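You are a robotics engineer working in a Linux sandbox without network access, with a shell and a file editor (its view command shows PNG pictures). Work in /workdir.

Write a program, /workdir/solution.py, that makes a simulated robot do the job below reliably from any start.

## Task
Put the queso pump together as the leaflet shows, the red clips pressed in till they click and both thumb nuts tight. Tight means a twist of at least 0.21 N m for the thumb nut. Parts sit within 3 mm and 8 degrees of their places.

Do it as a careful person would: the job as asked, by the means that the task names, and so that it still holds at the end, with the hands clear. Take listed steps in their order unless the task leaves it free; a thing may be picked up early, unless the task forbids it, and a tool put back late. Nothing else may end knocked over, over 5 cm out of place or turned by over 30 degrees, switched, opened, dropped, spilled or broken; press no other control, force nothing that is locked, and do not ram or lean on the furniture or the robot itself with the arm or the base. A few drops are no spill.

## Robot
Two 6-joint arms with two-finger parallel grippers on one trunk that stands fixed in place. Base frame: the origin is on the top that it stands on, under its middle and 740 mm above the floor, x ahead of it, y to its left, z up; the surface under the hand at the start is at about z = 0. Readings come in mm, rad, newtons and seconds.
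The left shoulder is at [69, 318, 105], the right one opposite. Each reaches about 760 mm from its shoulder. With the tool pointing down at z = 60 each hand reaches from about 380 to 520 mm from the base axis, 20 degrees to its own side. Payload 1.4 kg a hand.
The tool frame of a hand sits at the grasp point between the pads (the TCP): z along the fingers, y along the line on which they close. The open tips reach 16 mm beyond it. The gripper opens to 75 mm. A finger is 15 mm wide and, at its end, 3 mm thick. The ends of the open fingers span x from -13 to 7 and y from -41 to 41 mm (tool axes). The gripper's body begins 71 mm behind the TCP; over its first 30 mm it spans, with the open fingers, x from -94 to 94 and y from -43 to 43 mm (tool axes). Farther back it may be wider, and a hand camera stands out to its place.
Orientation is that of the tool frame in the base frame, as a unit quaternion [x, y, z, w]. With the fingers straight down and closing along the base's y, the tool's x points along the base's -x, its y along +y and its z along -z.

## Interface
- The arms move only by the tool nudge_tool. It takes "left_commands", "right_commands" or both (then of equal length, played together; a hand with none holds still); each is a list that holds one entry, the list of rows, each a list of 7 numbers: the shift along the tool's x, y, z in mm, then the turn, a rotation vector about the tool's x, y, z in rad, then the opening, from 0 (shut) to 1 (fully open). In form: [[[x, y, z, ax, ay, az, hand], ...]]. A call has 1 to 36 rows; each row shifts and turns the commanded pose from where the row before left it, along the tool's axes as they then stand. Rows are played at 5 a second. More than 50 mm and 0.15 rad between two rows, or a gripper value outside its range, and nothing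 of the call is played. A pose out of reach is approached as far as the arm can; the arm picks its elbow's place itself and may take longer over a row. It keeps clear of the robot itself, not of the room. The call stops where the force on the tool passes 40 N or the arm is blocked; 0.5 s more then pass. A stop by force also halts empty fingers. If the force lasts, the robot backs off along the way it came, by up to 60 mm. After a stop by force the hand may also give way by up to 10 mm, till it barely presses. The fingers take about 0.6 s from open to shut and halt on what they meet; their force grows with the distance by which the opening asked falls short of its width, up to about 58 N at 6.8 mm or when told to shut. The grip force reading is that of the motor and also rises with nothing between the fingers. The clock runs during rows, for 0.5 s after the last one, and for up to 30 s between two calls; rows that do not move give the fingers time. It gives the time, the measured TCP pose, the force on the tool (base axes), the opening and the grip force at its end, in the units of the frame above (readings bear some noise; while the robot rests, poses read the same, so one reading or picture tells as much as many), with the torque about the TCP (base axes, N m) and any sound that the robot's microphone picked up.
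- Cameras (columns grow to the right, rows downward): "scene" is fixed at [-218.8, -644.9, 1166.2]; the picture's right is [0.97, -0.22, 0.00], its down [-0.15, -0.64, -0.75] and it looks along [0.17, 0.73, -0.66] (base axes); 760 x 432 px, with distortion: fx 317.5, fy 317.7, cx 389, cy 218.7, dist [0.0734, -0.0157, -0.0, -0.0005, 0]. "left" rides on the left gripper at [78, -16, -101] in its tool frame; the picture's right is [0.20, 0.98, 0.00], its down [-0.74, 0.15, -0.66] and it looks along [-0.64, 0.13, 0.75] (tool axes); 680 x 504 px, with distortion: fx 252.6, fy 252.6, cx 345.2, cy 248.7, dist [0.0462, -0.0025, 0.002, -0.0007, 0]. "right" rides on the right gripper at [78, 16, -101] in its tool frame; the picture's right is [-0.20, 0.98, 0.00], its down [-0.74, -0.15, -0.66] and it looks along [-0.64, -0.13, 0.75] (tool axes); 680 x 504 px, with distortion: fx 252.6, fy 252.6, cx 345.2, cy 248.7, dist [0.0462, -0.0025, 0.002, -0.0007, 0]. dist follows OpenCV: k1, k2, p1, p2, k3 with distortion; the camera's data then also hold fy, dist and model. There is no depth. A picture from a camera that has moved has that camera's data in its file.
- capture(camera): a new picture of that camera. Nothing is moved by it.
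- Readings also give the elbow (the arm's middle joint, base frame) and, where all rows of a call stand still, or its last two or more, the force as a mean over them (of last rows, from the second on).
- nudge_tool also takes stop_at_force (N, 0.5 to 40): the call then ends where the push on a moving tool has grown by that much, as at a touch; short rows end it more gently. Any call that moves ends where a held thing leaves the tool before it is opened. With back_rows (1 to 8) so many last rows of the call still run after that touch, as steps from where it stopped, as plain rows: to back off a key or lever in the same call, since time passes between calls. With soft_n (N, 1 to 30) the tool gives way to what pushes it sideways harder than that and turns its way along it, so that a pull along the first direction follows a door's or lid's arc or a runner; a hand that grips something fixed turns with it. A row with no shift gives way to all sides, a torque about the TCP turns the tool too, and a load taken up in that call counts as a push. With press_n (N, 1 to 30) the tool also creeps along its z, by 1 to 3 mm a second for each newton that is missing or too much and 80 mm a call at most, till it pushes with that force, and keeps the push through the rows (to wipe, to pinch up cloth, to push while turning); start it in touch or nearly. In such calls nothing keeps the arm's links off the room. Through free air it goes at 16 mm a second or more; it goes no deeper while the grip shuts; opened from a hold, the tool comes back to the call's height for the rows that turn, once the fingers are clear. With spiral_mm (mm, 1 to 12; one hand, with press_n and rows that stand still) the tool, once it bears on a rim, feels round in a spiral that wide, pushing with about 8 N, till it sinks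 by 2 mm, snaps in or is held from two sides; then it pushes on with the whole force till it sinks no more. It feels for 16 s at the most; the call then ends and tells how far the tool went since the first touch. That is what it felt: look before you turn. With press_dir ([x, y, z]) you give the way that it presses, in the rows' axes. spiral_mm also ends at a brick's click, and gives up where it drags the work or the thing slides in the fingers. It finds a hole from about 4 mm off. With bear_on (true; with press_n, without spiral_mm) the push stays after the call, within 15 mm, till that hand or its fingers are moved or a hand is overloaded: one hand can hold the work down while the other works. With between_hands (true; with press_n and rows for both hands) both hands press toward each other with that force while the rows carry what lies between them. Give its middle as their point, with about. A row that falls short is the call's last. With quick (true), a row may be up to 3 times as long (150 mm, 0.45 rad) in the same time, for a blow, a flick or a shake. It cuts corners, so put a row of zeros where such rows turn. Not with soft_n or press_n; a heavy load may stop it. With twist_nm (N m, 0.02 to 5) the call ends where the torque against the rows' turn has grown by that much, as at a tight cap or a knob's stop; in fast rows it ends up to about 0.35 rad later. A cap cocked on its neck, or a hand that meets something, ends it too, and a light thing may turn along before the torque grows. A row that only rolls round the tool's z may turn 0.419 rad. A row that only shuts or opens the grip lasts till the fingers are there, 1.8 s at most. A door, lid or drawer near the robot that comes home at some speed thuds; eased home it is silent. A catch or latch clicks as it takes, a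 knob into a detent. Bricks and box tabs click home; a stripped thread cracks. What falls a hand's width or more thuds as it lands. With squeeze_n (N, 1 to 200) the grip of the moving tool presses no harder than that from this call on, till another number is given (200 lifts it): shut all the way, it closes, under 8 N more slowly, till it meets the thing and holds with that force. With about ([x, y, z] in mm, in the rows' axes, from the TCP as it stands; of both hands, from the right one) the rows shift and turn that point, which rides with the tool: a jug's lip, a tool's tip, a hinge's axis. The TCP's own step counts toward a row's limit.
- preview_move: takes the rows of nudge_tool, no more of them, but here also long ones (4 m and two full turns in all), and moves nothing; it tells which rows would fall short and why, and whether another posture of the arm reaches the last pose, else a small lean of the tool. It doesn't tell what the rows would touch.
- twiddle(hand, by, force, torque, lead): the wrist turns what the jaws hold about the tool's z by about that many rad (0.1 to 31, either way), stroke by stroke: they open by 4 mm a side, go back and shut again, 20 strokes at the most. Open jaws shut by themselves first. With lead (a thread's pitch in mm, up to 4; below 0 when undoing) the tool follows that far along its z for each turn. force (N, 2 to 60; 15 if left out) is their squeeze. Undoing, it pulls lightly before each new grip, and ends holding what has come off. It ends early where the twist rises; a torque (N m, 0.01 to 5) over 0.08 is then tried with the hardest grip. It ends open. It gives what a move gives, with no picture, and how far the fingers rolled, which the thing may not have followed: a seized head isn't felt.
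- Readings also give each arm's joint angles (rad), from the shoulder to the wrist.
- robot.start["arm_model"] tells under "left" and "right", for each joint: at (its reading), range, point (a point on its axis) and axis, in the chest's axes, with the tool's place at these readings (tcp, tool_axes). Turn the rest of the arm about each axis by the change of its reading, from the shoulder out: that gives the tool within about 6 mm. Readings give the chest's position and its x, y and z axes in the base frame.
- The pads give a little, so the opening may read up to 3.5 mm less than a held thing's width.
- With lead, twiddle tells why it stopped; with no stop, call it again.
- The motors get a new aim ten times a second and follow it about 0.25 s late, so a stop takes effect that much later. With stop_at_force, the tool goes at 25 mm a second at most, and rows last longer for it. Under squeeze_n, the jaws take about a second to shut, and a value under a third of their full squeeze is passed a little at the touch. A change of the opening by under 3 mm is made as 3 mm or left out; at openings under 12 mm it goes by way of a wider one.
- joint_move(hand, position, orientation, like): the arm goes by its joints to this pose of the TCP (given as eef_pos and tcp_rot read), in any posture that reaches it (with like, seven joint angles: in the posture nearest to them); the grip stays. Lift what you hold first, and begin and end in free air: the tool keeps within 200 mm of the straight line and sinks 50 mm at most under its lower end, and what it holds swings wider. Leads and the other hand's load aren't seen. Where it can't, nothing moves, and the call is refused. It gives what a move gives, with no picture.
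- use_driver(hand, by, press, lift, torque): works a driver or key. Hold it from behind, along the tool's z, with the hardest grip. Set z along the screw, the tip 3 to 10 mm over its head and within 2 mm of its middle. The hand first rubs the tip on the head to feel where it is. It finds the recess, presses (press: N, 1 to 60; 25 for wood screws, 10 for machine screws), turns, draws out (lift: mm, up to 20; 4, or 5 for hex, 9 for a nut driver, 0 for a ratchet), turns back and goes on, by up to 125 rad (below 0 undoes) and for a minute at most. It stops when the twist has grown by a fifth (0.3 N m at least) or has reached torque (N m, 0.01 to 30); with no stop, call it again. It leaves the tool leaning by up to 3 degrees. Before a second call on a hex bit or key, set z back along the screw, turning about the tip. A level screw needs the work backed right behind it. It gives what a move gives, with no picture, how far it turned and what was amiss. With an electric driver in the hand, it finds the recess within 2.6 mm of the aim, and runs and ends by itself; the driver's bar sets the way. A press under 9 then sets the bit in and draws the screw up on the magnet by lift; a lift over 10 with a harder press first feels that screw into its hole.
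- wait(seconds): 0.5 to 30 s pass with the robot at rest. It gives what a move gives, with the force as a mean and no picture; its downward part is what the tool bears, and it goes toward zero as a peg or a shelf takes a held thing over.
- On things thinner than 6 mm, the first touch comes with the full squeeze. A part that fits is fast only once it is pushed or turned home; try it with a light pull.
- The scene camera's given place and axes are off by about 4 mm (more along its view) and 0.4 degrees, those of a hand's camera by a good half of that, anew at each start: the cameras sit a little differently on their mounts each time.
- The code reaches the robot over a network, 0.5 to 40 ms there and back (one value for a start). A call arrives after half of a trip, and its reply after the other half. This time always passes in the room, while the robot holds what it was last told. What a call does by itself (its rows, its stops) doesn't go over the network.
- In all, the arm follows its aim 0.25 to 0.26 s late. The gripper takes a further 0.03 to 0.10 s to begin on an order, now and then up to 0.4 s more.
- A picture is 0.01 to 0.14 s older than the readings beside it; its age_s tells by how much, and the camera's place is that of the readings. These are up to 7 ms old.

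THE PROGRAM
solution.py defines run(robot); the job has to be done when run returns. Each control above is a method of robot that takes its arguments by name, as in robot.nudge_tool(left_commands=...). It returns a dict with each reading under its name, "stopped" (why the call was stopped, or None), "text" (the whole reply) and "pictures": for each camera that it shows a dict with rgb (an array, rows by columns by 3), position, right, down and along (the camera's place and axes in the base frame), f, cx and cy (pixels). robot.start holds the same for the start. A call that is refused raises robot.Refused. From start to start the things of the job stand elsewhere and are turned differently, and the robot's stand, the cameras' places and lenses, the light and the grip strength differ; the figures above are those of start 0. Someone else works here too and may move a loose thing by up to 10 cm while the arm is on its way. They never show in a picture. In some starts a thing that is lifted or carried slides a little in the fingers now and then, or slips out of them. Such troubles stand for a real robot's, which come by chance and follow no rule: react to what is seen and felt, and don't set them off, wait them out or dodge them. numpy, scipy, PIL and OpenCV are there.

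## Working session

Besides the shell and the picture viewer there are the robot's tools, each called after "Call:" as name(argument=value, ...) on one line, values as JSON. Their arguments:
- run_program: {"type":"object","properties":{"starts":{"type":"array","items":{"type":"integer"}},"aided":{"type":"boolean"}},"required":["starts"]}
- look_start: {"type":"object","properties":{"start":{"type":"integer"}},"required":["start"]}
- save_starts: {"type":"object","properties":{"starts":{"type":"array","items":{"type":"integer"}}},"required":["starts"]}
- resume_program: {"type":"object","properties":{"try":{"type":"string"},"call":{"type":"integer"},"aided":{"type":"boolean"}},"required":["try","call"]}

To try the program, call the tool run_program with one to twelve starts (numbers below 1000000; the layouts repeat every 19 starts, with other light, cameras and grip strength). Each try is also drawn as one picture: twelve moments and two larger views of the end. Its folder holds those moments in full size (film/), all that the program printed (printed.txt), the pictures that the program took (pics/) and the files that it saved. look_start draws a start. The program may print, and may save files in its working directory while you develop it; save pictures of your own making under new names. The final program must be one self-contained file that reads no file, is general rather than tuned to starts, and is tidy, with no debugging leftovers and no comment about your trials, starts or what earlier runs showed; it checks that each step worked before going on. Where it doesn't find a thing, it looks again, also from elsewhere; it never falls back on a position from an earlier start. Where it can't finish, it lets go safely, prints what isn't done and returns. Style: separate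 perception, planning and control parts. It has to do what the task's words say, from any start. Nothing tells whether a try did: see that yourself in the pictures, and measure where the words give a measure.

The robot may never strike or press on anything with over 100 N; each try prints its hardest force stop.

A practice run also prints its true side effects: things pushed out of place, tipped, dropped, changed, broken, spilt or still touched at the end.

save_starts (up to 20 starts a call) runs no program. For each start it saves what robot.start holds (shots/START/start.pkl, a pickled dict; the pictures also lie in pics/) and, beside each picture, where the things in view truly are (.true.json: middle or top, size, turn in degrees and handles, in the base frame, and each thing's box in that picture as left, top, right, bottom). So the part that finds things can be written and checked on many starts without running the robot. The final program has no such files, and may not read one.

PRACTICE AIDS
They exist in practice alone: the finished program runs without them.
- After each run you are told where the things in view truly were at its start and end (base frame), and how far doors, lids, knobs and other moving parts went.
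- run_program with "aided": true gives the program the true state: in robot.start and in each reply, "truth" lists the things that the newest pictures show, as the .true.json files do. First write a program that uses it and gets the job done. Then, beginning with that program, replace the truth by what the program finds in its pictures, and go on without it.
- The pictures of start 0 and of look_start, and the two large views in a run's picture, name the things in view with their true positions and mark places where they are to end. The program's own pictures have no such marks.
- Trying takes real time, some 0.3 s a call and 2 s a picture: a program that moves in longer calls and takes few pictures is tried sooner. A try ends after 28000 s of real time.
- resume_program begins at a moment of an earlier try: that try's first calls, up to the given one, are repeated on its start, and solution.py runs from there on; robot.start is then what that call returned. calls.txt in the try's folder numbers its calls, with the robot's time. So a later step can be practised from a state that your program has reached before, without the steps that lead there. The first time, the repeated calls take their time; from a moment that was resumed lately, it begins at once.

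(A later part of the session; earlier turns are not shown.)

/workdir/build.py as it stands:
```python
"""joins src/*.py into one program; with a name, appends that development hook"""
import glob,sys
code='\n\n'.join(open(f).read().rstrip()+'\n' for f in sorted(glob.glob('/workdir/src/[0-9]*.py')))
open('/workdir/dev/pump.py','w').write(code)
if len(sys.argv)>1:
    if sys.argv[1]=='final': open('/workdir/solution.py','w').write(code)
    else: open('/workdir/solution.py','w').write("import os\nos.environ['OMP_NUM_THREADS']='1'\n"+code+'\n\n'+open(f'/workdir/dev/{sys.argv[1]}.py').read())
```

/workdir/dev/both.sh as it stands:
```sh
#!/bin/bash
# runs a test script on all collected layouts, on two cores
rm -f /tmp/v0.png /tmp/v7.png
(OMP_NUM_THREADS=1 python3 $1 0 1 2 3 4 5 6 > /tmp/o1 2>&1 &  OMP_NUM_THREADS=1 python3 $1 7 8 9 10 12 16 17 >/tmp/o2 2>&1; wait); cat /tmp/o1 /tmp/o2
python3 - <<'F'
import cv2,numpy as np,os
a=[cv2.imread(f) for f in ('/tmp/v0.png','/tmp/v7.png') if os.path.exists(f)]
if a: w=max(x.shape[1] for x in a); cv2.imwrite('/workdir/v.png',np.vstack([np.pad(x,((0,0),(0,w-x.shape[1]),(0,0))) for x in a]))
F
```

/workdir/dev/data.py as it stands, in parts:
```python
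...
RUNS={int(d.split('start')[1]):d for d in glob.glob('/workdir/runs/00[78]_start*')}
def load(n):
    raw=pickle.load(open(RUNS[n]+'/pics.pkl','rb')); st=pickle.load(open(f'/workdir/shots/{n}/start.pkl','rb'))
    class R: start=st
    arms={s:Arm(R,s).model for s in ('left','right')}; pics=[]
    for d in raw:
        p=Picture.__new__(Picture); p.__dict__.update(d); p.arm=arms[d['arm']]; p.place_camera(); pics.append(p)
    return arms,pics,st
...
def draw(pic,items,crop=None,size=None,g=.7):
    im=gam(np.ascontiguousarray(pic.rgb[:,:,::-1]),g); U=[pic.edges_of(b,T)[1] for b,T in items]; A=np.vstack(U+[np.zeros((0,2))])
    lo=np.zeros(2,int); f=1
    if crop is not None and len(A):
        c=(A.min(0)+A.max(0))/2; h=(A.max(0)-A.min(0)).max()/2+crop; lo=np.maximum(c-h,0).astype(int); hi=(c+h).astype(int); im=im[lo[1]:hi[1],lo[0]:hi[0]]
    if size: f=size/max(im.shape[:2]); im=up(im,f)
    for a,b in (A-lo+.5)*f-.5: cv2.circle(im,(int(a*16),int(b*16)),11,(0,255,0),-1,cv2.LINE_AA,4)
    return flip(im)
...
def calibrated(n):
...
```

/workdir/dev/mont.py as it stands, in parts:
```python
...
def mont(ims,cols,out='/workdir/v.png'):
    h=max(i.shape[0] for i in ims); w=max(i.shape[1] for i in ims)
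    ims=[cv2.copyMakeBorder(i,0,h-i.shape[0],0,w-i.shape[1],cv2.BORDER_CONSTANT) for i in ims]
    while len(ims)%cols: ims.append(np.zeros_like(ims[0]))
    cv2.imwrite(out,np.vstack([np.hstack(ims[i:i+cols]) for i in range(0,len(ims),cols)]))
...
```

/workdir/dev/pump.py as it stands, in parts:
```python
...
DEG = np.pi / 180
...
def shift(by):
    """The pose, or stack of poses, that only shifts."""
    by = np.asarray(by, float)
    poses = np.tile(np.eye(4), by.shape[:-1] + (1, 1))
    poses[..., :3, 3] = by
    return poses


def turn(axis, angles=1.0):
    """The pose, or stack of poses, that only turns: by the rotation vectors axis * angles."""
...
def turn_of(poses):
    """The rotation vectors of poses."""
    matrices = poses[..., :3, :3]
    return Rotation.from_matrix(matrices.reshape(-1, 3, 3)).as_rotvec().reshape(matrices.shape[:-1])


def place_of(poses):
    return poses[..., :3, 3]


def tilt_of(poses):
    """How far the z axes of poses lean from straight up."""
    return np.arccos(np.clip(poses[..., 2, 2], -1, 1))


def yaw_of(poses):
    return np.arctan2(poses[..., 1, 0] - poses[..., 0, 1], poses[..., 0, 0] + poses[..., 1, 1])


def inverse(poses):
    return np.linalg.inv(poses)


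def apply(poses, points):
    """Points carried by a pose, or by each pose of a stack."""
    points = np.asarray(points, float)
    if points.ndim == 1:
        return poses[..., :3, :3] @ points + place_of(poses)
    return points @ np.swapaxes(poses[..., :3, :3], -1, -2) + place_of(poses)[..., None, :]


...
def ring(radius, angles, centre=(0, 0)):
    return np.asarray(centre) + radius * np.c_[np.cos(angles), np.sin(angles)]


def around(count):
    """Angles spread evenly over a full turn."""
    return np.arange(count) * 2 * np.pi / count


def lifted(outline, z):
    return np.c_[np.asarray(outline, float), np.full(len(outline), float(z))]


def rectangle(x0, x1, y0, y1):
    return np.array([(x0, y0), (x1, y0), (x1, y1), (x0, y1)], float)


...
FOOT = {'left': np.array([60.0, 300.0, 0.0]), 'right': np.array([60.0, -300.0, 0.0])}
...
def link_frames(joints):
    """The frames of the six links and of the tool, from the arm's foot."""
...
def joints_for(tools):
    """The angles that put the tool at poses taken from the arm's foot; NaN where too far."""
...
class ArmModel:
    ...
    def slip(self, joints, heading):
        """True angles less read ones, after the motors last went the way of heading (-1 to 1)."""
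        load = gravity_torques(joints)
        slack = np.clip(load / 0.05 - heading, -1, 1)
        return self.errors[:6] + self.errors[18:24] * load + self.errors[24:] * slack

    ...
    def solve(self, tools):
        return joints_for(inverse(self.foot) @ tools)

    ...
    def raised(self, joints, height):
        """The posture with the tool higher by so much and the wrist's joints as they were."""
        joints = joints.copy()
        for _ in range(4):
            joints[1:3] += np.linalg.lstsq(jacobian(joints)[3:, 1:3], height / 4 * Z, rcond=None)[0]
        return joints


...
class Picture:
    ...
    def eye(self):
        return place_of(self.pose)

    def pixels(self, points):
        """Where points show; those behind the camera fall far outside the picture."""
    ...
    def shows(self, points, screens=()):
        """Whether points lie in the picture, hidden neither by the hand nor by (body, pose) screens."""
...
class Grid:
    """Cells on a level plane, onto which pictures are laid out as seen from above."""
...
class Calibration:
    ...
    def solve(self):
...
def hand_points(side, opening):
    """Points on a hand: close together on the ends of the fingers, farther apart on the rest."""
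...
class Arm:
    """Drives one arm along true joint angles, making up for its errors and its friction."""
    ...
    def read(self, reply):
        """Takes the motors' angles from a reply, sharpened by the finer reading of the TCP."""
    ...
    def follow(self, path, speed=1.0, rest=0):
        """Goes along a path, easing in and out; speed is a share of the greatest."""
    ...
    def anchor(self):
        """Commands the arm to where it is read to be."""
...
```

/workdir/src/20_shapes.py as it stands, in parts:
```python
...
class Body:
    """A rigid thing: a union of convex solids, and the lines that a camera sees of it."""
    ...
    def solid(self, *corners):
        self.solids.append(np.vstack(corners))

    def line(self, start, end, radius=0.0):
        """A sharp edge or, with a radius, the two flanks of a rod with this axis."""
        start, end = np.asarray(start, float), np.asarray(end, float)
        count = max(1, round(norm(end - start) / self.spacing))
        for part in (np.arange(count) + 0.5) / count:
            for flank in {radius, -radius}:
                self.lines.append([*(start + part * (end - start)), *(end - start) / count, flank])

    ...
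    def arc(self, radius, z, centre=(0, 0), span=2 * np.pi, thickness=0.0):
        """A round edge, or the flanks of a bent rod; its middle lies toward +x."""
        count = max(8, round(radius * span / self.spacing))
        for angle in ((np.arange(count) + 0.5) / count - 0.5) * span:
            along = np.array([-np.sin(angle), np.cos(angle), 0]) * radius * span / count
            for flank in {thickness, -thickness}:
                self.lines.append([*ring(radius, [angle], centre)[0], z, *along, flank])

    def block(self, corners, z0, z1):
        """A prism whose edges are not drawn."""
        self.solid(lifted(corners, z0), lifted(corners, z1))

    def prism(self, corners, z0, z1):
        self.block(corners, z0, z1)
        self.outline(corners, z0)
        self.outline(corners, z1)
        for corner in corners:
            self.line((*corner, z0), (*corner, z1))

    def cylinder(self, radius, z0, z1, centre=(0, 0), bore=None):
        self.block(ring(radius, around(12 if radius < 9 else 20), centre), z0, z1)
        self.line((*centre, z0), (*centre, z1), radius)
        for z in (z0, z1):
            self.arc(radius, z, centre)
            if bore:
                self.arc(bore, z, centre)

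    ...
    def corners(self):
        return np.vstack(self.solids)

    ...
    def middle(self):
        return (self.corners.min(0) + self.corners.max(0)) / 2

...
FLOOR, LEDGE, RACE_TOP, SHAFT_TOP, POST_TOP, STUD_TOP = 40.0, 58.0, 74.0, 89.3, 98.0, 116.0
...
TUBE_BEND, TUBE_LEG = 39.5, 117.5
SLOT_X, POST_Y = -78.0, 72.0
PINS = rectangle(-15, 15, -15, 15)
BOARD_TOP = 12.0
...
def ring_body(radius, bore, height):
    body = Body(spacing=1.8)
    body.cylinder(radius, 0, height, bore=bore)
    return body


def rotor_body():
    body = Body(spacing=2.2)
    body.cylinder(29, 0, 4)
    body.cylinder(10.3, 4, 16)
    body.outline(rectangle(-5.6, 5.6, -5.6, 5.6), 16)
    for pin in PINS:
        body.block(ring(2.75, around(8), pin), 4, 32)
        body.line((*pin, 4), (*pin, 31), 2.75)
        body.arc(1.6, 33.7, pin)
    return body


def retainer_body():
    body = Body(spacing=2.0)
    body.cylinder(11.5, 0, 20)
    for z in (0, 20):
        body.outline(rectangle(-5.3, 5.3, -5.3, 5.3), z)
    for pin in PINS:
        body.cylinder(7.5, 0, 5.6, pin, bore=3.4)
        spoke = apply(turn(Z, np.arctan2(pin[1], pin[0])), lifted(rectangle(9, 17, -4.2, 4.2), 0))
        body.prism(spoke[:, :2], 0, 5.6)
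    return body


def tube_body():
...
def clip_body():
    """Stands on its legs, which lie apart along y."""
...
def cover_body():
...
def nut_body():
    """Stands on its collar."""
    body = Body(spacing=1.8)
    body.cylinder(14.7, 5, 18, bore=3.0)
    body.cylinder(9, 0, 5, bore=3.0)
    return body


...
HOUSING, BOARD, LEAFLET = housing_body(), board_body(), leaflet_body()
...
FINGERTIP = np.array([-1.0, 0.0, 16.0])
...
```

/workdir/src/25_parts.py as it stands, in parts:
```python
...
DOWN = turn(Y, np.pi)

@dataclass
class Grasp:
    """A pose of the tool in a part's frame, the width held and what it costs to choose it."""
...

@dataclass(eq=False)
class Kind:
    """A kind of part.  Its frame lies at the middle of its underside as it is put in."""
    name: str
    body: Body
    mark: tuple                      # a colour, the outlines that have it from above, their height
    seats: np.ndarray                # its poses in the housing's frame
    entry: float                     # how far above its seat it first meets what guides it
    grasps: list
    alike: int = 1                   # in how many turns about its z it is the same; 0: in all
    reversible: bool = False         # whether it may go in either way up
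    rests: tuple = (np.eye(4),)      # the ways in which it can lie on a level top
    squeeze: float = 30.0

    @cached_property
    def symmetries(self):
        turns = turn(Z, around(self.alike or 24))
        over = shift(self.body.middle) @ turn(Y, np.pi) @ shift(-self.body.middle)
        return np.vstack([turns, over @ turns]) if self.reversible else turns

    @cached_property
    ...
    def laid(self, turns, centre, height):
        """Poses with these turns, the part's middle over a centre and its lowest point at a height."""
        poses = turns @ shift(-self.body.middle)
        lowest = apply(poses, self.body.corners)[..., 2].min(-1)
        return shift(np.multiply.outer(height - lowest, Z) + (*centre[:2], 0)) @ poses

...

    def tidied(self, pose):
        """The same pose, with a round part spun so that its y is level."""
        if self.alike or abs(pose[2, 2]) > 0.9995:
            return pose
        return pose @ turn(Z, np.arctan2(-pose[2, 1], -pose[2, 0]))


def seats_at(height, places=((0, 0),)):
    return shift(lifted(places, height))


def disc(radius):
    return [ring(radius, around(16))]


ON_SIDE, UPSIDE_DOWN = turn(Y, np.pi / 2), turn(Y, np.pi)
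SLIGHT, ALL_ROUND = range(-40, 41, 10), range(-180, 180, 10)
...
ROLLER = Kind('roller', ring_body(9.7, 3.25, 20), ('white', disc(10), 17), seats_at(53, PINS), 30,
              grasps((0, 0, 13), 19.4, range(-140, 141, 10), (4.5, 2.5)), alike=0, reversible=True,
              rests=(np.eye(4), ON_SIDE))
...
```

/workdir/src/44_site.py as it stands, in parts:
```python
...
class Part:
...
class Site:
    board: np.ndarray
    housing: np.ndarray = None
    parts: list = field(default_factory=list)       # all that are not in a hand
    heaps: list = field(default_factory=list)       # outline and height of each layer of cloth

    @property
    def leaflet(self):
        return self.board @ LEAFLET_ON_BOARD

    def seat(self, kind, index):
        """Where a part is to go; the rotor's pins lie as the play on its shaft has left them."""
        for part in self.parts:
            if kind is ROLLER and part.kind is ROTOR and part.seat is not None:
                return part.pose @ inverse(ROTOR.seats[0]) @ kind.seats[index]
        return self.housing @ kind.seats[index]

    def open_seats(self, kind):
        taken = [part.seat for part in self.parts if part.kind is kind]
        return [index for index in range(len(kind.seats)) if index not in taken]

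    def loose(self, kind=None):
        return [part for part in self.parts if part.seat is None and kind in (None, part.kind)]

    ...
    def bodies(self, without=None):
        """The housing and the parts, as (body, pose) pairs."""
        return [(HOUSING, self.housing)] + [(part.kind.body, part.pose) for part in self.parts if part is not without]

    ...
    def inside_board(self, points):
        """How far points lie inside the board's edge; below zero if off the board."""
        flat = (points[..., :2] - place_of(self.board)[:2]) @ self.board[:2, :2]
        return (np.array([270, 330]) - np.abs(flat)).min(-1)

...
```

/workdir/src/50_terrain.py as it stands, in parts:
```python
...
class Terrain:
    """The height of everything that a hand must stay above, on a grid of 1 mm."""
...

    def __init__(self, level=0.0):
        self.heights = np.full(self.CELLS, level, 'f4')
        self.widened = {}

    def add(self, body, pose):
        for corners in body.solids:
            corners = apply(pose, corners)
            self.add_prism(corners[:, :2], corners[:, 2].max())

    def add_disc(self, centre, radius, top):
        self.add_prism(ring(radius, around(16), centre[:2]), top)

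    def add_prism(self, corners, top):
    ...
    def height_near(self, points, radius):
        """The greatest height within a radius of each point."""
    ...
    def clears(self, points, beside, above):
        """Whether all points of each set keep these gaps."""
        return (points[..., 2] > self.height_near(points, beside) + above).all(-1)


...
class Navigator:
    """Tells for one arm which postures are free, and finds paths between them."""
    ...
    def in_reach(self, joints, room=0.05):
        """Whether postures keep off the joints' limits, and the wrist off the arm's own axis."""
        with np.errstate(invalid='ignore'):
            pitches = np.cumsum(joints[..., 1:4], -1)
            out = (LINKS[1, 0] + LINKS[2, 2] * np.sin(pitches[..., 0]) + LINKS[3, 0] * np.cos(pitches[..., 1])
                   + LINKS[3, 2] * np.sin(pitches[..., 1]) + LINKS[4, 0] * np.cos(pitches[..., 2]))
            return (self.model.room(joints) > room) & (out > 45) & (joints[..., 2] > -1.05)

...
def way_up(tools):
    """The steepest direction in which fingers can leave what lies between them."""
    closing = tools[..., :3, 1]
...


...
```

```bash
cd /workdir && python3 - <<'E'
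s=open('/workdir/src/20_shapes.py').read()
a=s.index("    body.cylinder(29, 0, 4)"); b=s.index("def retainer_body")
s=s[:a]+'''    body.cylinder(29, 0, 5)
    body.cylinder(10.3, 5, 25)
    body.outline(rectangle(-5.3, 5.3, -5.3, 5.3), 25)
    for pin in PINS:
        body.block(ring(3, around(8), pin), 5, 32)
        body.line((*pin, 5), (*pin, 31), 3)
        body.arc(1.6, 33.6, pin)
    return body


'''+s[b:]
s=s.replace('''    for z in (0, 20):
        body.outline(rectangle(-5.3, 5.3, -5.3, 5.3), z)''','''    body.outline(rectangle(-5.3, 5.3, -5.3, 5.3), 20)''').replace("body.cylinder(7.5, 0, 5.6","body.cylinder(7.3, 0, 5.6")
open('/workdir/src/20_shapes.py','w').write(s)

s=open('/workdir/src/25_parts.py').read()
a=s.index("@dataclass\nclass Grasp"); b=s.index("@dataclass(eq=False)\nclass Kind")
s=s[:a]+'''@dataclass(eq=False)
class Grasp:
    """A pose of the tool in a part's frame, the width held, and how unwelcome the grasp is."""
    pose: np.ndarray
    width: float
    cost: float = 0.0
    mounting_cost: float = 0.0       # on top of that, for putting the part in with it


def grasps(spot, width, leans, beyond, yaw=0.0, mounting_cost=0.0):
    """Grasps whose fingers close on a spot along y, turned by yaw, and lean about that line.

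    The fingertips reach past the spot by one of the lengths in beyond, the first being best.
    """
    return [Grasp(shift(spot) @ turn(Z, yaw * DEG) @ turn(Y, lean * DEG) @ DOWN @ shift(reach * Z - FINGERTIP),
                  width, 0.3 * rank, mounting_cost)
            for lean in leans for rank, reach in enumerate(beyond)]


'''+s[b:]
a=s.index("ON_SIDE, UPSIDE_DOWN =")
s=s[:a]+'''UPRIGHT, ON_SIDE, UPSIDE_DOWN = np.eye(4), turn(Y, np.pi / 2), turn(Y, np.pi)
SLIGHT, ALL_ROUND = range(-40, 41, 10), range(-180, 180, 10)

BUSH = Kind('bush', ring_body(17.5, 8.3, 9), ('golden', disc(17), 9), seats_at(FLOOR), SHAFT_TOP - FLOOR,
            grasps((0, 0, 4.5), 35, SLIGHT, (2.5, 1, -0.5)), alike=0, reversible=True)
ROTOR = Kind('rotor', rotor_body(), ('black', disc(29), 6), seats_at(49), SHAFT_TOP - 49,
             grasps((0, 0, 22), 48.4, SLIGHT, (6, 2), yaw=45), alike=4, squeeze=40.0)
ROLLER = Kind('roller', ring_body(9.7, 3.25, 20), ('white', disc(10), 17), seats_at(54, PINS), 29,
              grasps((0, 0, 12), 19.4, range(-140, 141, 10), (4.5, 2)), alike=0, reversible=True,
              rests=(UPRIGHT, ON_SIDE))
RETAINER = Kind('retainer', retainer_body(), ('blue', disc(20), 8), seats_at(74), SHAFT_TOP - 74,
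                [grasp for yaw in range(0, 90, 15) for grasp in grasps((0, 0, 15), 23, SLIGHT, (4,), yaw)], alike=4)
TUBE = Kind('tube', tube_body(), ('golden', [solid[:, :2] for solid in tube_body().solids], 7), seats_at(LEDGE), RACE_TOP - LEDGE,
            [grasp for y in (TUBE_BEND, -TUBE_BEND) for yaw in (0, 180) for x in (-108, -111, -60, -15)
             for grasp in grasps((x, y, 7), 14, SLIGHT, (4.5, 2.5), yaw)], squeeze=40.0)
CLIP = Kind('clip', clip_body(), ('red', disc(16), 10), seats_at(LEDGE, [(SLOT_X, TUBE_BEND), (SLOT_X, -TUBE_BEND)]), RACE_TOP - LEDGE,
            grasps((0, 0, 24), 32, ALL_ROUND, (4, 2), mounting_cost=6) + grasps((0, 0, 27), 12, ALL_ROUND, (5,), yaw=90), alike=2,
            rests=(UPRIGHT, ON_SIDE, UPSIDE_DOWN, turn(X, np.pi / 2)))
COVER = Kind('cover', cover_body(), ('black', [rectangle(-6, 6, -23, 23)], 38), seats_at(RACE_TOP), STUD_TOP - POST_TOP,
             [grasp for yaw, width in ((0, 46.8), (90, 10.8), (180, 46.8), (270, 10.8))
              for grasp in grasps((0, 0, 38), width, range(-30, 31, 10), (5,), yaw)], squeeze=45.0)
NUT = Kind('nut', nut_body(), ('black or golden', disc(15), 14), seats_at(POST_TOP + 4, [(0, POST_Y), (0, -POST_Y)]), STUD_TOP - POST_TOP - 4,
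           grasps((0, 0, 11.5), 29.5, ALL_ROUND, (4.5, 2.5)), alike=0, rests=(UPRIGHT, ON_SIDE, UPSIDE_DOWN))
STEPS = (BUSH, ROTOR, ROLLER, RETAINER, TUBE, CLIP, COVER, NUT)
'''
s=s.replace('''    def tidied(self''','''    def nearest_alike(self, pose, other):
        """Of the poses that are the same as one for this part, that which is turned most like another."""
        poses = pose @ self.symmetries
        pose = poses[np.sum(poses[:, :3, :3] * other[:3, :3], axis=(1, 2)).argmax()]
        return pose if self.alike else pose @ turn(Z, yaw_of(inverse(pose) @ other))

    def tidied(self''')
open('/workdir/src/25_parts.py','w').write(s)

s=open('/workdir/src/50_terrain.py').read()
a=s.index("    def __init__(self, level=0.0):"); b=s.index("    def add(self, body, pose):")
s=s[:a]+'''    UNSEEN = 135.0

    def __init__(self, site, arms=(), without=None):
        """arms holds a model and a posture for each arm that is in the way."""
        self.heights = np.full(self.CELLS, self.UNSEEN, 'f4')
        self.widened = {}
        if site.surveyed:
            known = apply(site.board, lifted(rectangle(-800, 600, -540, 540), 0))[:, :2] - self.CORNER
            cv2.fillConvexPoly(self.heights, known[:, ::-1].astype('i4'), 0)
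            for body, pose in [(BOARD, site.board)] + site.bodies(without):
                self.add(body, pose)
            for outline, top in site.heaps:
                self.add_prism(outline, top)
        doubt = 4 if site.surveyed else 40
        depth, half_width, height = LEAFLET.corners.max(0)
        for x in np.arange(0, depth, 6):
            strip = rectangle(x - doubt, depth + 60, -half_width - doubt, half_width + doubt)
            self.add_prism(apply(site.leaflet, lifted(strip, 0))[:, :2], BOARD_TOP + (x + 6) * height / depth)
        self.add_disc(np.zeros(2), 54, 900)
        for foot in FOOT.values():
            self.add_disc(foot, 52, 150)
            self.add_prism(foot[:2] + rectangle(-45, 45, -105, 105), 5)
        for model, joints in arms:
            places = place_of(model.foot @ np.array(link_frames(joints)))
            for start, end in zip(places, places[1:]):
                self.add_prism(np.vstack([ring(75, around(12), start[:2]), ring(75, around(12), end[:2])]), 900)

'''+s[b:]
open('/workdir/src/50_terrain.py','w').write(s)
s=open('/workdir/src/44_site.py').read()
s=s.replace("    housing: np.ndarray = None\n","    housing: np.ndarray = None\n    surveyed: bool = False\n")
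open('/workdir/src/44_site.py','w').write(s)
E
cat > src/55_grasping.py <<'E'
# ----------------------------------------------------------------------------------------------
# Planning: grasps, and places to put a part down and take it anew
# ----------------------------------------------------------------------------------------------

@dataclass
class Reach:
    """An arm at a part: the part's pose, the grasp, and how far the fingers may open there."""
    cost: float
    side: str = None
    pose: np.ndarray = None
    grasp: Grasp = None
    opening: float = None
    seat: int = None

    @property
    def tool(self):
        return self.pose @ self.grasp.pose


class Reaches:
    """What it costs one arm to have a part in each of some poses with each of some grasps."""

    FITS = ((14, 4, 2.0, 0.0), (12, 3, 0.8, 0.5), (7, 2, 0.8, 1.2), (5, 1, 0.3, 3.0))   # slack, gap beside and below, cost

    def __init__(self, navigator, kind, poses, grasps, rise, slant=6 * DEG, mounting=False):
        """The arm must also get higher by rise; the fingers' line may leave the level by slant."""
        self.side, self.grasps = navigator.model.side, grasps
        self.poses = poses[:, None] @ kind.symmetries
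        tools = self.poses[:, :, None] @ np.array([grasp.pose for grasp in grasps])
        lean, tip = np.pi - tilt_of(tools), np.arcsin(np.abs(tools[..., 2, 1]))
        upright = self.poses[..., None, 2, 2] > (0.9 if mounting and not kind.reversible else -2)
        index = np.nonzero((lean < 62 * DEG) & (tip < slant) & upright)
        tools = tools[index]
        postures = np.array([navigator.model.solve(shift(up * way_up(tools)) @ tools) for up in (0, rise / 2, rise)])
        costs = (np.array([grasp.cost + mounting * grasp.mounting_cost for grasp in grasps])[index[2]]
                 + (lean[index] / (22 * DEG if mounting else 45 * DEG)) ** 2 + (tip[index] / (20 * DEG)) ** 2
                 + 0.06 / np.maximum(navigator.model.room(postures).min(0), 0.03))
        widths = np.array([grasp.width for grasp in grasps])[index[2]]
        waiting = navigator.in_reach(postures).all(0)
        self.costs, self.openings = np.full(lean.shape, np.inf), np.zeros(lean.shape)
        for slack, beside, below, cost in self.FITS:
            for width in np.unique(widths[waiting]):
                free = waiting & (widths == width)
                for height in postures[:2]:
                    free[free] = navigator.free(height[free], width + slack, beside, below)
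                waiting &= ~free
                found = tuple(axis[free] for axis in index)
                self.costs[found], self.openings[found] = costs[free] + cost, width + slack

    def by_pose(self, onward):
        """For each pose the least cost, given what each grasp costs from there on."""
        return (self.costs.min(1) + onward).min(1, initial=np.inf)

    def by_grasp(self, onward):
        """For each grasp the least cost, given what each pose costs from there on."""
        return (self.costs.min(1) + np.reshape(onward, (-1, 1))).min(0, initial=np.inf)

    def best(self, onward=0.0):
        """The cheapest reach and the index of its pose; onward is added to the table of costs."""
        costs = self.costs + onward
        pose, alike, grasp = np.unravel_index(costs.argmin(), costs.shape)
        return Reach(costs.min(), self.side, self.poses[pose, alike], self.grasps[grasp], self.openings[pose, alike, grasp]), pose


class Planner:
    """Finds the cheapest chain of grasps that brings a part of one kind to an open seat."""

    REGRASP = 3.0
    GOOD_ENOUGH = 6.0

    def __init__(self, site, navigators, kind, without=None):
        self.site, self.navigators, self.kind, self.without = site, navigators, kind, without
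        self.open_seats = site.open_seats(kind)

    def at_seats(self, side, grasps):
        seats = np.array([self.site.seat(self.kind, index) for index in self.open_seats])
        return Reaches(self.navigators[side], self.kind, seats, grasps, self.kind.entry + 12, mounting=True)

    def at_stops(self, side, grasps):
        return Reaches(self.navigators[side], self.kind, self.stops, grasps, 25)

    def spots(self):
        """Roomy places on the board, spread over what the arms reach with ease."""
        centre = place_of(self.site.board)[:2]
        places = Grid(centre - (260, 320), centre + (60, 320), 10.0).places.reshape(-1, 2)
        terrain = next(iter(self.navigators.values())).terrain
        room = np.zeros(len(places))
        for radius in range(25, 110, 15):
            room[terrain.height_near(places, radius) < BOARD_TOP + 3] = radius
        room[self.site.inside_board(places) < 45] = 0
        radii = np.array([norm(places - navigator.model.foot[:2, 3], axis=1) for navigator in self.navigators.values()])
        spots = []
        for wanted in [*np.abs(radii - 260), *np.abs(radii - 340), *np.abs(radii - 300), radii.max(0), radii.max(0)]:
            worth = np.where(room >= 40, room - 0.4 * wanted, -np.inf)
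            if np.isfinite(worth.max()):
                spots.append(places[worth.argmax()])
                room[norm(places - spots[-1], axis=1) < 70] = 0
        return spots

    @cached_property
    def stops(self):
        """The poses in which the part may be put down on its way."""
        turns = self.kind.lying(30 * DEG)
        poses = np.vstack([self.kind.laid(turns, spot, BOARD_TOP) for spot in self.spots()] + [np.zeros((0, 4, 4))])
        terrain = next(iter(self.navigators.values())).terrain
        return poses[terrain.clears(apply(poses, self.kind.skin), 8, -2)]

    @cached_property
    def mounting(self):
        """For each arm, what it costs to put the part in with each grasp."""
        return {side: self.at_seats(side, self.kind.grasps).by_grasp(0) for side in self.navigators}

    @cached_property
    def by_stops(self):
        """The cost still to come at each stop, and with each grasp of each arm."""
        tables = {side: self.at_stops(side, self.kind.grasps) for side in self.navigators}
        holding = dict(self.mounting)
        for _ in range(4):
            lying = self.REGRASP + np.min([tables[side].by_pose(holding[side]) for side in tables], axis=0)
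            holding = {side: np.minimum(holding[side], tables[side].by_grasp(lying)) for side in tables}
        return lying, holding

    def pick(self, pose, sides=None, rise=25):
        """How best to take the part where it lies."""
        tables = [Reaches(self.navigators[side], self.kind, self.kind.tidied(pose)[None], self.kind.grasps, rise, 40 * DEG)
                  for side in sides or self.navigators]
        best = min((table.best(self.mounting[table.side])[0] for table in tables), key=lambda reach: reach.cost)
        if best.cost > self.GOOD_ENOUGH and len(self.stops):
            best = min((table.best(self.by_stops[1][table.side])[0] for table in tables), key=lambda reach: reach.cost)
        return best

    def place(self, side, grasp):
        """Where best to take the part that an arm holds: to a seat, or to a stop."""
        best, index = self.at_seats(side, [grasp]).best()
        best.seat = self.open_seats[index]
        if best.cost > self.GOOD_ENOUGH and len(self.stops):
            stop = self.at_stops(side, [grasp]).best(self.by_stops[0][:, None, None])[0]
            best = min(best, stop, key=lambda reach: reach.cost)
        return best
E
python3 build.py; cat > dev/t_plan.py <<'E'
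from data import *
PARK={'left':np.array([.7,-.55,.55,1.1,0,0]),'right':np.array([-.7,-.55,.55,1.1,0,0])}
KINDS={k.name:k for k in STEPS}
for n in [int(a) for a in sys.argv[1:]] or sorted(RUNS):
    arms,pics,H,B,L,parts=calibrated(n); site=Site(B,H,True); found=pickle.load(open(f'/tmp/parts{n}.pkl','rb')); t0=time.time()
    site.heaps=found[-1][1]; site.parts=[Part(KINDS[k],p) for k,p in found[:-1]]; sides={p.arm.side for p in pics}; line=f'{n}'
    for kind in STEPS:
        line+=' |'+kind.name[:3]
        while site.loose(kind):
            part=site.loose(kind)[0]; line+=' '
            for hop in range(5):
                navs={s:Navigator(arms[s],Terrain(site,[(arms[o],PARK[o]) for o in arms if o!=s],part)) for s in sorted(sides)}
                pl=Planner(site,navs,kind); r=pl.pick(part.pose)
                if not np.isfinite(r.cost): line+=f'NOPICK{part.middle.round()}'; part.seat=site.open_seats(kind)[0]; part.pose=site.seat(kind,part.seat); break
                d=pl.place(r.side,r.grasp); lean=lambda T:180-tilt_of(T)/DEG
                line+=(f'{r.cost:.0f}' if hop==0 else '>')+(r.side[0].upper() if len(sides)>1 else ':')+f'{lean(r.tool):.0f}/{lean(d.tool):.0f}'+('!' if r.opening-r.grasp.width<10 else '')
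                part.pose,part.seat=d.pose,d.seat
                if d.seat is not None: break
            else: line+='LOOP'; part.seat=site.open_seats(kind)[0]
    print(line,f'{time.time()-t0:.0f}s',flush=True)
E
cd dev; ./both.sh t_parts.py | grep -c MISSING; OMP_NUM_THREADS=1 python3 t_plan.py 0 1
```

```text
0
0 |bus 2:24/10 |rot 1:10/10 |rol 1:11/10 1:11/10 1:0/0 7:40/50>:10/10 |ret 1:10/10 |tub 1:0/0 |cli NOPICK[261. 111.  17.] NOPICK[166. 250.  10.] |cov 1:10/10 |nut 1:10/10 15:40/50!>:40/50 6s
1 |bus 5L10/10 |rot 1R10/10 |rol 1L10/10 1R0/0 3R30/30 2R10/10 |ret 1L20/20 |tub 1L0/0 |cli 18R30/60! 23R24/10!>R30/60 |cov 1R20/20 |nut 1R10/10 1L10/10 7s/workdir/dev/pump.py:1479: RuntimeWarning: invalid value encountered in arcsin
  lean, tip = np.pi - tilt_of(tools), np.arcsin(np.abs(tools[..., 2, 1]))
```

```bash
cd /workdir && python3 - <<'E'
s=open('/workdir/src/55_grasping.py').read()
s=s.replace("np.arcsin(np.abs(tools[..., 2, 1]))","np.arcsin(np.abs(tools[..., 2, 1]).clip(0, 1))")
s=s.replace("(lean[index] / (22 * DEG if mounting else 45 * DEG)) ** 2","(lean[index] / (24 * DEG if mounting else 45 * DEG)) ** 3")
s=s.replace("+ 0.06 / np.maximum","+ 0.04 / np.maximum")
open('/workdir/src/55_grasping.py','w').write(s)
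s=open('/workdir/src/25_parts.py').read()
s=s.replace("32, ALL_ROUND, (4, 2), mounting_cost=6)","32, ALL_ROUND, (3, 1, -1, -2.5), mounting_cost=8)")
s=s.replace("range(-140, 141, 10), (4.5, 2))","range(-140, 141, 10), (4.5, 2.5))")
s=s.replace("(2.5, 1, -0.5)","(2.5, 1, -0.5, -2)")
open('/workdir/src/25_parts.py','w').write(s)
E
python3 build.py; wc -l src/*.py | tail -20; cd dev; ./both.sh t_plan.py
```

```text
   26 src/00_head.py
   92 src/10_geometry.py
  292 src/20_shapes.py
  120 src/25_parts.py
  119 src/30_kinematics.py
  230 src/40_picture.py
  133 src/42_housing.py
   70 src/44_site.py
  179 src/46_parts.py
  168 src/50_terrain.py
  139 src/55_grasping.py
  131 src/70_control.py
 1699 total
0 |bus 2:24/10 |rot 0:10/10 |rol 1:11/10 1:11/10 1:0/0 6:40/50>:10/10 |ret 0:10/10 |tub 1:10/10 |cli 10:0/0>:40/50>:10/10 NOPICK[166. 250.  10.] |cov 0:10/10 |nut 0:10/10 15:40/50!>:40/50>:10/10 7s
1 |bus 4L10/10 |rot 0R10/10 |rol 0L10/10 1R10/10 3R30/30 2R10/10 |ret 1L20/20 |tub 1L0/0 |cli 7R40/50>R10/10 12R24/10>L40/50>L10/10 |cov 1R10/10 |nut 0R10/10 1L10/10 9s
2 |bus 7:3/40>:0/0 |rot 0:10/10 |rol 0:11/10 0:10/10 1:10/10 1:10/10 |ret 5:14/40 |tub 4:0/0>:0/0 |cli 11:20/20>:40/50>:0/0 10:0/0>:40/50>:0/0 |cov 4:10/10>:10/10 |nut NOPICK[133. 228.   8.] 16:0/0>:40/50>:40/50>:10/10 10s
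3 |bus 2:0/0 |rot 0:10/10 |rol 0:10/10 0:10/10 1:10/10 7:40/50>:10/10 |ret 0:10/10 |tub 4:20/20>:0/0 |cli NOPICK[166. 391.  16.] 10:0/0>:40/50>:0/0 |cov 0:10/10 |nut 0:10/10 0:10/10 6s
4 |bus 2:0/0 |rot 0:10/10 |rol 0:10/10 6:40/50>:10/10 6:40/50>:10/10 9:10/10>:50/40>:0/0 |ret 0:10/10 |tub 4:20/20>:0/0 |cli 11:10/10!>:40/50>:10/10 12:19/10>:40/50>:0/0 |cov 0:10/10 |nut NOPICK[154. 389.  11.] 5:14/40 9s
5 |bus 2R10/10 |rot 1L20/20 |rol 0L10/10 1R10/10 1R20/20 5L20/20 |ret 1L20/20 |tub 4L0/0>L0/0 |cli 7R40/50>R10/10 11R9/20>L40/50>R10/10 |cov 1R10/10 |nut 0R10/10 11R33/50!>L10/10 11s
6 |bus 1:0/0 |rot 0:10/10 |rol 0:10/10 0:10/10 0:10/10 1:0/0 |ret 1:7/20 |tub 0:0/0 |cli 7:40/50>:10/10 7:40/50>:10/10 |cov 4:10/10>:10/10 |nut 0:10/10 0:10/10 3s
7 |bus 3L20/20 |rot 1L20/20 |rol 0R10/10 1L20/20 1R10/10 15L15/0>L40/50>R10/10 |ret 1L20/20 |tub 1L0/0 |cli 11L10/10>L40/50>L10/10 NOPICK[ 332. -388.   11.] |cov 1R20/20 |nut 1R10/10 1L10/10 12s
8 |bus 2:10/10 |rot 0:11/10 |rol 2:1/0! 0:10/10 1:0/0 1:20/20 |ret 0:10/10 |tub 0:10/10 |cli 8:40/50>:10/10 1:0/0 |cov 0:10/10 |nut 0:10/10 0:10/10 3s
9 |bus 2:10/10 |rot 0:10/10 |rol 0:10/10 0:10/10 1:0/0 1:10/10 |ret 0:10/10 |tub 1:0/0 |cli 14:30/30!>:40/50>:10/10 10:0/0>:40/50>:0/0 |cov 1:10/10 |nut 0:10/10 0:10/10 5s
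10 |bus 2:0/0 |rot 0:10/10 |rol 0:11/10 0:10/10 1:0/0 2:0/0 |ret 0:10/10 |tub 1:0/0 |cli NOPICK[140. 292.   8.] 11:0/0>:40/50>:0/0 |cov 0:10/10 |nut 0:10/10 0:10/10 4s
12 |bus 3L11/20 |rot 1L20/20 |rol 0L10/10 2R10/10 2R10/10 8R40/50>R20/20 |ret 0R10/10 |tub 1L0/0 |cli 10L0/0>R40/50>R10/10 11R10/10>L40/50>L10/10 |cov 1R10/10 |nut 0R10/10 3R22/30 12s
16 |bus 3L0/1 |rot 0L10/10 |rol 0L10/10 0R10/10 NOPICK[ 164. -278.   10.] 2L10/10 |ret 0L10/10 |tub 1L1/1 |cli 12R0/0>R40/50>R0/1 12L10/10>L40/50>R10/11 |cov 1R19/20 |nut 7R51/40 1R30/20 11s
17 |bus 2:0/1 |rot 0:10/11 |rol 0:10/11 0:10/11 1:0/1 1:0/1 |ret 0:10/11 |tub 1:0/1 |cli 11:0/0>:40/50>:10/11 NOPICK[262. 149.  18.] |cov 1:10/11 |nut 0:10/11 4:30/30 4s
```

```bash
cd /workdir && cat > /tmp/a.py <<'E'
import sys; sys.path.insert(0,'/workdir/dev')
from data import *
KINDS={k.name:k for k in STEPS}
for n,name,xy,side in ((0,'clip',(166,250),'left'),(2,'nut',(133,228),'left'),(3,'clip',(166,391),'left'),(4,'nut',(154,389),'left'),(7,'clip',(332,-388),'right'),(10,'clip',(140,292),'left'),(16,'roller',(164,-278),'right'),(17,'clip',(262,149),'left')):
    arms,pics,H,B,L,parts=calibrated(n); site=Site(B,H,True); found=pickle.load(open(f'/tmp/parts{n}.pkl','rb'))
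    site.heaps=found[-1][1]; site.parts=[Part(KINDS[k],p) for k,p in found[:-1]]; kind=KINDS[name]
    part=min(site.parts,key=lambda p:norm(p.middle[:2]-xy)); site.parts=[p for p in site.parts if STEPS.index(p.kind)>=STEPS.index(kind)]
    nav=Navigator(arms[side],Terrain(site,[],part)); m=nav.model
    if n==0: print(m.low/DEG,m.high/DEG)
    tools=((kind.tidied(part.pose)@kind.symmetries)[:,None]@np.array([g.pose for g in kind.grasps])); W=np.broadcast_to([g.width for g in kind.grasps],tools.shape[:2])
    ok=(tools[...,2,2]<-.47)&(abs(tools[...,2,1])<.64); tools,W=tools[ok],W[ok]; q=m.solve(tools); r=m.room(q)>.05; ir=nav.in_reach(q)
    s=f'{n} {name} r={norm(part.middle[:2]-m.foot[:2,3]):.0f} tilt {tilt_of(part.pose)/DEG:.0f} foot {m.foot[:2,3]} n={len(q)} room {r.sum()} reach {ir.sum()}'
    if ir.any():
        q,W,tools=q[ir],W[ir],tools[ir]; frames=[(m.foot@f) for f in link_frames(q)]; ends,rest=hand_points(side,round(W[0]+5))
        wrist = np.stack([apply(frames[2], (150, 0, 40)), place_of(frames[3]), place_of(frames[4]),apply(frames[4], (0, 0, 55))], axis=1)
        a=nav.terrain.clears(wrist,50,45); b=nav.terrain.clears(apply(tools,rest),7,2.3); c=nav.terrain.clears(apply(tools,ends),1,.3)
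        on=apply(inverse(frames[1])@frames[6],rest[::3]); on[...,2]-=np.clip(on[...,2],0,264); d=norm(on,axis=-1).min(-1)
        s+=f' wrist {a.sum()} rest {b.sum()} ends {c.sum()} upper {(d>55).sum()} rest&ends {(b&c).sum()} dmax {d[b&c].max(initial=0):.0f}'
        k=b&c if (b&c).any() else c
        if k.any(): s+=f' q {q[k][d[k].argmax()]/DEG}'
    print(s)
E
OMP_NUM_THREADS=1 python3 /tmp/a.py
```

```text
[-173.  -88.  -88.  -88.  -88. -118.] [148. 118.  85.  88.  88. 118.]
0 clip r=120 tilt 90 foot [ 57.07 299.75] n=88 room 48 reach 43 wrist 20 rest 0 ends 1 upper 0 rest&ends 0 dmax 0 q [-76.51 -33.78  67.16  56.99  30.83  -1.15]
2 nut r=101 tilt 0 foot [ 62.08 300.09] n=624 room 393 reach 383 wrist 134 rest 17 ends 243 upper 48 rest&ends 13 dmax 54 q [-91.4   -3.97  55.39  63.07  16.27  33.28]
3 clip r=140 tilt 90 foot [ 59.9  299.23] n=104 room 37 reach 37 wrist 18 rest 0 ends 10 upper 13 rest&ends 0 dmax 0 q [ 43.69 -70.24  73.06  48.23  -4.25   6.77]
4 nut r=130 tilt 50 foot [ 59.31 300.09] n=340 room 220 reach 218 wrist 86 rest 6 ends 104 upper 26 rest&ends 2 dmax 49 q [ 54.97  -1.69  44.87  63.25 -15.75  35.02]
7 clip r=288 tilt 91 foot [  57.3  -301.74] n=88 room 36 reach 36 wrist 12 rest 14 ends 1 upper 36 rest&ends 1 dmax 205 q [-37.35  31.13   9.32  78.6   15.46  97.12]
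10 clip r=80 tilt 77 foot [ 60.66 300.18] n=96 room 64 reach 48 wrist 12 rest 0 ends 5 upper 0 rest&ends 0 dmax 0 q [ 33.19 -27.93  60.36  63.06 -12.93 -10.18]
16 roller r=86 tilt 0 foot [  80.48 -297.62] n=912 room 517 reach 500 wrist 217 rest 92 ends 62 upper 44 rest&ends 4 dmax 25 q [ 8.54  6.09 46.16 66.81  1.61  2.46]
17 clip r=253 tilt 90 foot [ 58.64 299.82] n=104 room 56 reach 56 wrist 56 rest 43 ends 28 upper 56 rest&ends 26 dmax 169 q [-29.57   8.79  27.57  53.97  -0.34 -36.02]
```

```bash
cd /workdir && cat > /tmp/a.py <<'E'
import sys; sys.path.insert(0,'/workdir/dev')
from data import *
base=Body(4); base.cylinder(40,0,66)
sh=Body(4); sh.cylinder(30,-36,36)
ua=Body(5); ua.prism(rectangle(-25,25,-25,25),30,235)
fa=Body(5); fa.prism(rectangle(40,245,-20,20),40,80)
ims=[]
def items(m,q):
    f=[m.foot@x for x in link_frames(q)]
    return [(base,m.foot),(sh,f[1]@turn(X,np.pi/2)),(ua,f[1]),(sh,f[2]@turn(X,np.pi/2)),(fa,f[2])]
c=[]
for n in (0,1,5,7,12,16,17):
    arms,pics,H,B,L,parts=calibrated(n)
    for p in pics:
        m=p.arm; it=items(m,p.motors+m.slip(p.motors,p.heading)); pr=apply(m.foot,[[0,0,10],[0,0,105],[0,0,150],[-30,0,60]])
        if p.shows(pr).all(): c.append((norm(p.pixels(pr[1])-p.centre)+norm(p.eye-pr[1]),p,it))
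c.sort(key=lambda a:a[0]); print(len(c))
for _,p,it in c[:12:3]: ims.append(cv2.resize(draw(p,it[:3],25,380,.5),(380,380)))
for n in (1,12):
    arms,pics,H,B,L,parts=calibrated(n); o=[]
    for p in pics:
        if p.arm.side=='right':
            it=items(arms['left'],np.array([.7,-.55,.55,1.1,0,0])); pr=apply(arms['left'].foot,[[0,0,10],[0,0,105],[0,0,200]])
            if p.shows(pr).all(): o.append((norm(p.eye-pr[1]),p,it))
    o.sort(key=lambda a:a[0])
    for _,p,it in o[:2]: ims.append(cv2.resize(draw(p,it,15,380,.5),(380,380)))
mont(ims,4)
E
OMP_NUM_THREADS=1 python3 /tmp/a.py
```

```text
2
```

View /workdir/v.png

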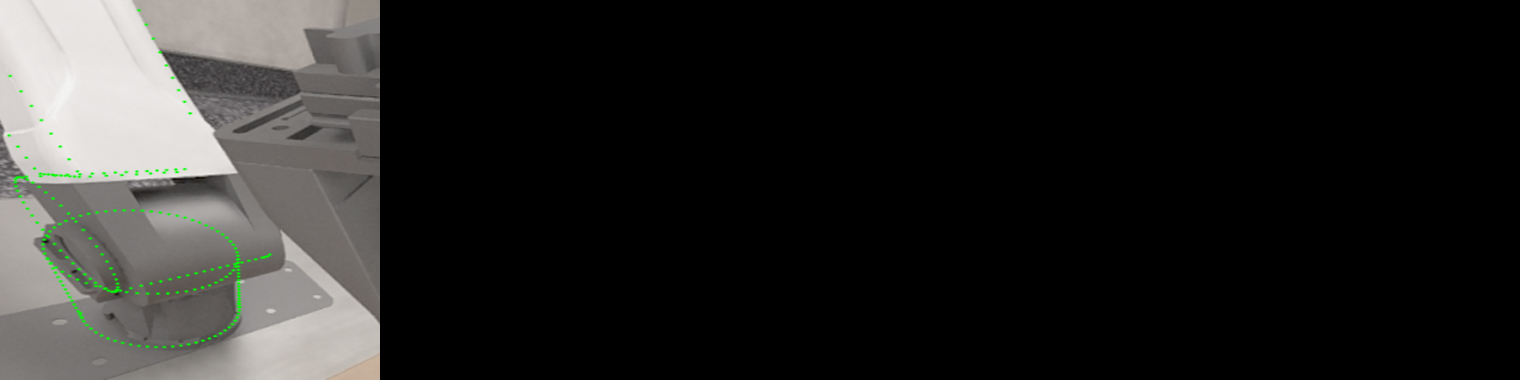

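```bash
cd /workdir && cat > dev/h_prev.py <<'E'
import pickle
def run(robot):
    a=Arm(robot,'left'); m=a.model; rng=np.random.default_rng(0)
    a.follow([m.raised(a.aim,60)]); a.anchor(); a.opening=45
    q0=joints_for(turn(Z,1.0)@shift((190,0,130))@DOWN); a.follow([q0]); T0=link_frames(a.command)[6]; out=[]
    while len(out)<420:
        T=turn(Z,1.0)@shift((rng.uniform(50,170),0,rng.uniform(12,35)))@turn(Y,rng.uniform(-.6,.9))@turn(X,rng.uniform(-.7,.7))@turn(Z,rng.uniform(-2,2))@DOWN
        q=joints_for(T)
        if not m.room(q)>.03: continue
        S=inverse(T0)@T
        try: r=robot.preview_move(left_commands=[[[*map(float,place_of(S)),*map(float,turn_of(S)),.6]]]); out.append((q,r['text']))
        except robot.Refused as e: out.append((q,'REFUSED '+str(e)))
    pickle.dump(out,open('prev.pkl','wb'))
    for q,t in out[:4]: print(t[:420])
E
python3 build.py h_prev
```

```text
(no output)
```

Call:
run_program(starts=[0])

```text
start 0: the program ran to its end; ended at 15 s after 423 calls; force stops 0; side effects: none; picture: runs/009_start0/film.png
truly, at the start (base frame, mm): pump housing middle [325.0, 350.0, 70.0], turned -90.0 degrees; bronze bush middle [160.0, 583.0, 13.0], turned 63.0 degrees; black rotor middle [311.0, 500.0, 29.0], turned -90.0 degrees; white roller middle [249.0, 519.0, 22.0], turned -78.0 degrees; white roller middle [147.0, 673.0, 9.0], turned 85.0 degrees; white roller middle [145.0, 81.0, 10.0], turned 92.0 degrees; white roller middle [388.0, 24.0, 22.0], turned 173.0 degrees; blue retainer middle [256.0, 679.0, 22.0], turned -156.0 degrees; pump tube middle [421.0, 572.0, 19.0], turned 0.0 degrees; clear cover middle [411.0, 135.0, 35.0], turned -90.0 degrees; red tube clip middle [157.0, 248.0,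 14.0], turned -166.0 degrees; red tube clip middle [252.0, 111.0, 18.0], turned 140.0 degrees; thumb nut middle [180.0, 432.0, 21.0], turned 88.0 degrees; thumb nut middle [280.0, -23.0, 9.0], turned -56.0 degrees; loose red shirt middle [272.0, -147.0, 44.0], its own corners (two of the hem, then the upper outer ends) [[177.0, -157.0, 5.0], [282.0, -128.0, 2.0], [192.0, -277.0, 12.0], [202.0, -88.0, 1.0]], the middle of its top edge [383.0, -180.0, 5.0], 12% lying open; brown prep board middle [436.0, 350.0, 6.0], turned -90.0 degrees
truly, at the end (base frame, mm): pump housing middle [325.0, 350.0, 70.0], turned -90.0 degrees; bronze bush middle [160.0, 583.0, 13.0], turned 63.0 degrees; black rotor middle [311.0, 500.0, 29.0], turned -90.0 degrees; white roller middle [249.0, 519.0, 22.0], turned -78.0 degrees; white roller middle [147.0, 673.0, 9.0], turned 85.0 degrees; white roller middle [145.0, 81.0, 10.0], turned 92.0 degrees; white roller middle [388.0, 24.0, 22.0], turned 173.0 degrees; blue retainer middle [256.0, 679.0, 22.0], turned -156.0 degrees; pump tube middle [421.0, 572.0, 19.0], turned 0.0 degrees; clear cover middle [411.0, 135.0, 35.0], turned -90.0 degrees; red tube clip middle [157.0, 248.0, 14.0], turned -166.0 degrees; red tube clip middle [252.0, 111.0, 18.0], turned 140.0 degrees; thumb nut middle [180.0, 432.0, 21.0], turned 88.0 degrees; thumb nut middle [280.0, -23.0, 9.0], turned -56.0 degrees; loose red shirt middle [272.0, -147.0, 44.0], its own corners (two of the hem, then the upper outer ends) [[177.0, -157.0, 5.0], [282.0, -128.0, 2.0], [192.0, -277.0, 12.0], [202.0, -88.0, 1.0]], the middle of its top edge [383.0, -180.0, 5.0], 12% lying open; brown prep board middle [436.0, 350.0, 6.0], turned -90.0 degrees
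left hand would fall short: row 1 (row 1: the arm would meet the robot's body; short by 33.0 mm and 0.332 rad; no clear posture reaches the last pose from here)
every row is in reach
every row is in reach
left hand would fall short: row 1 (row 1: the arm would meet the robot's body; short by 64.0 mm and 0.192 rad; no clear posture reaches the last pose from here)
```

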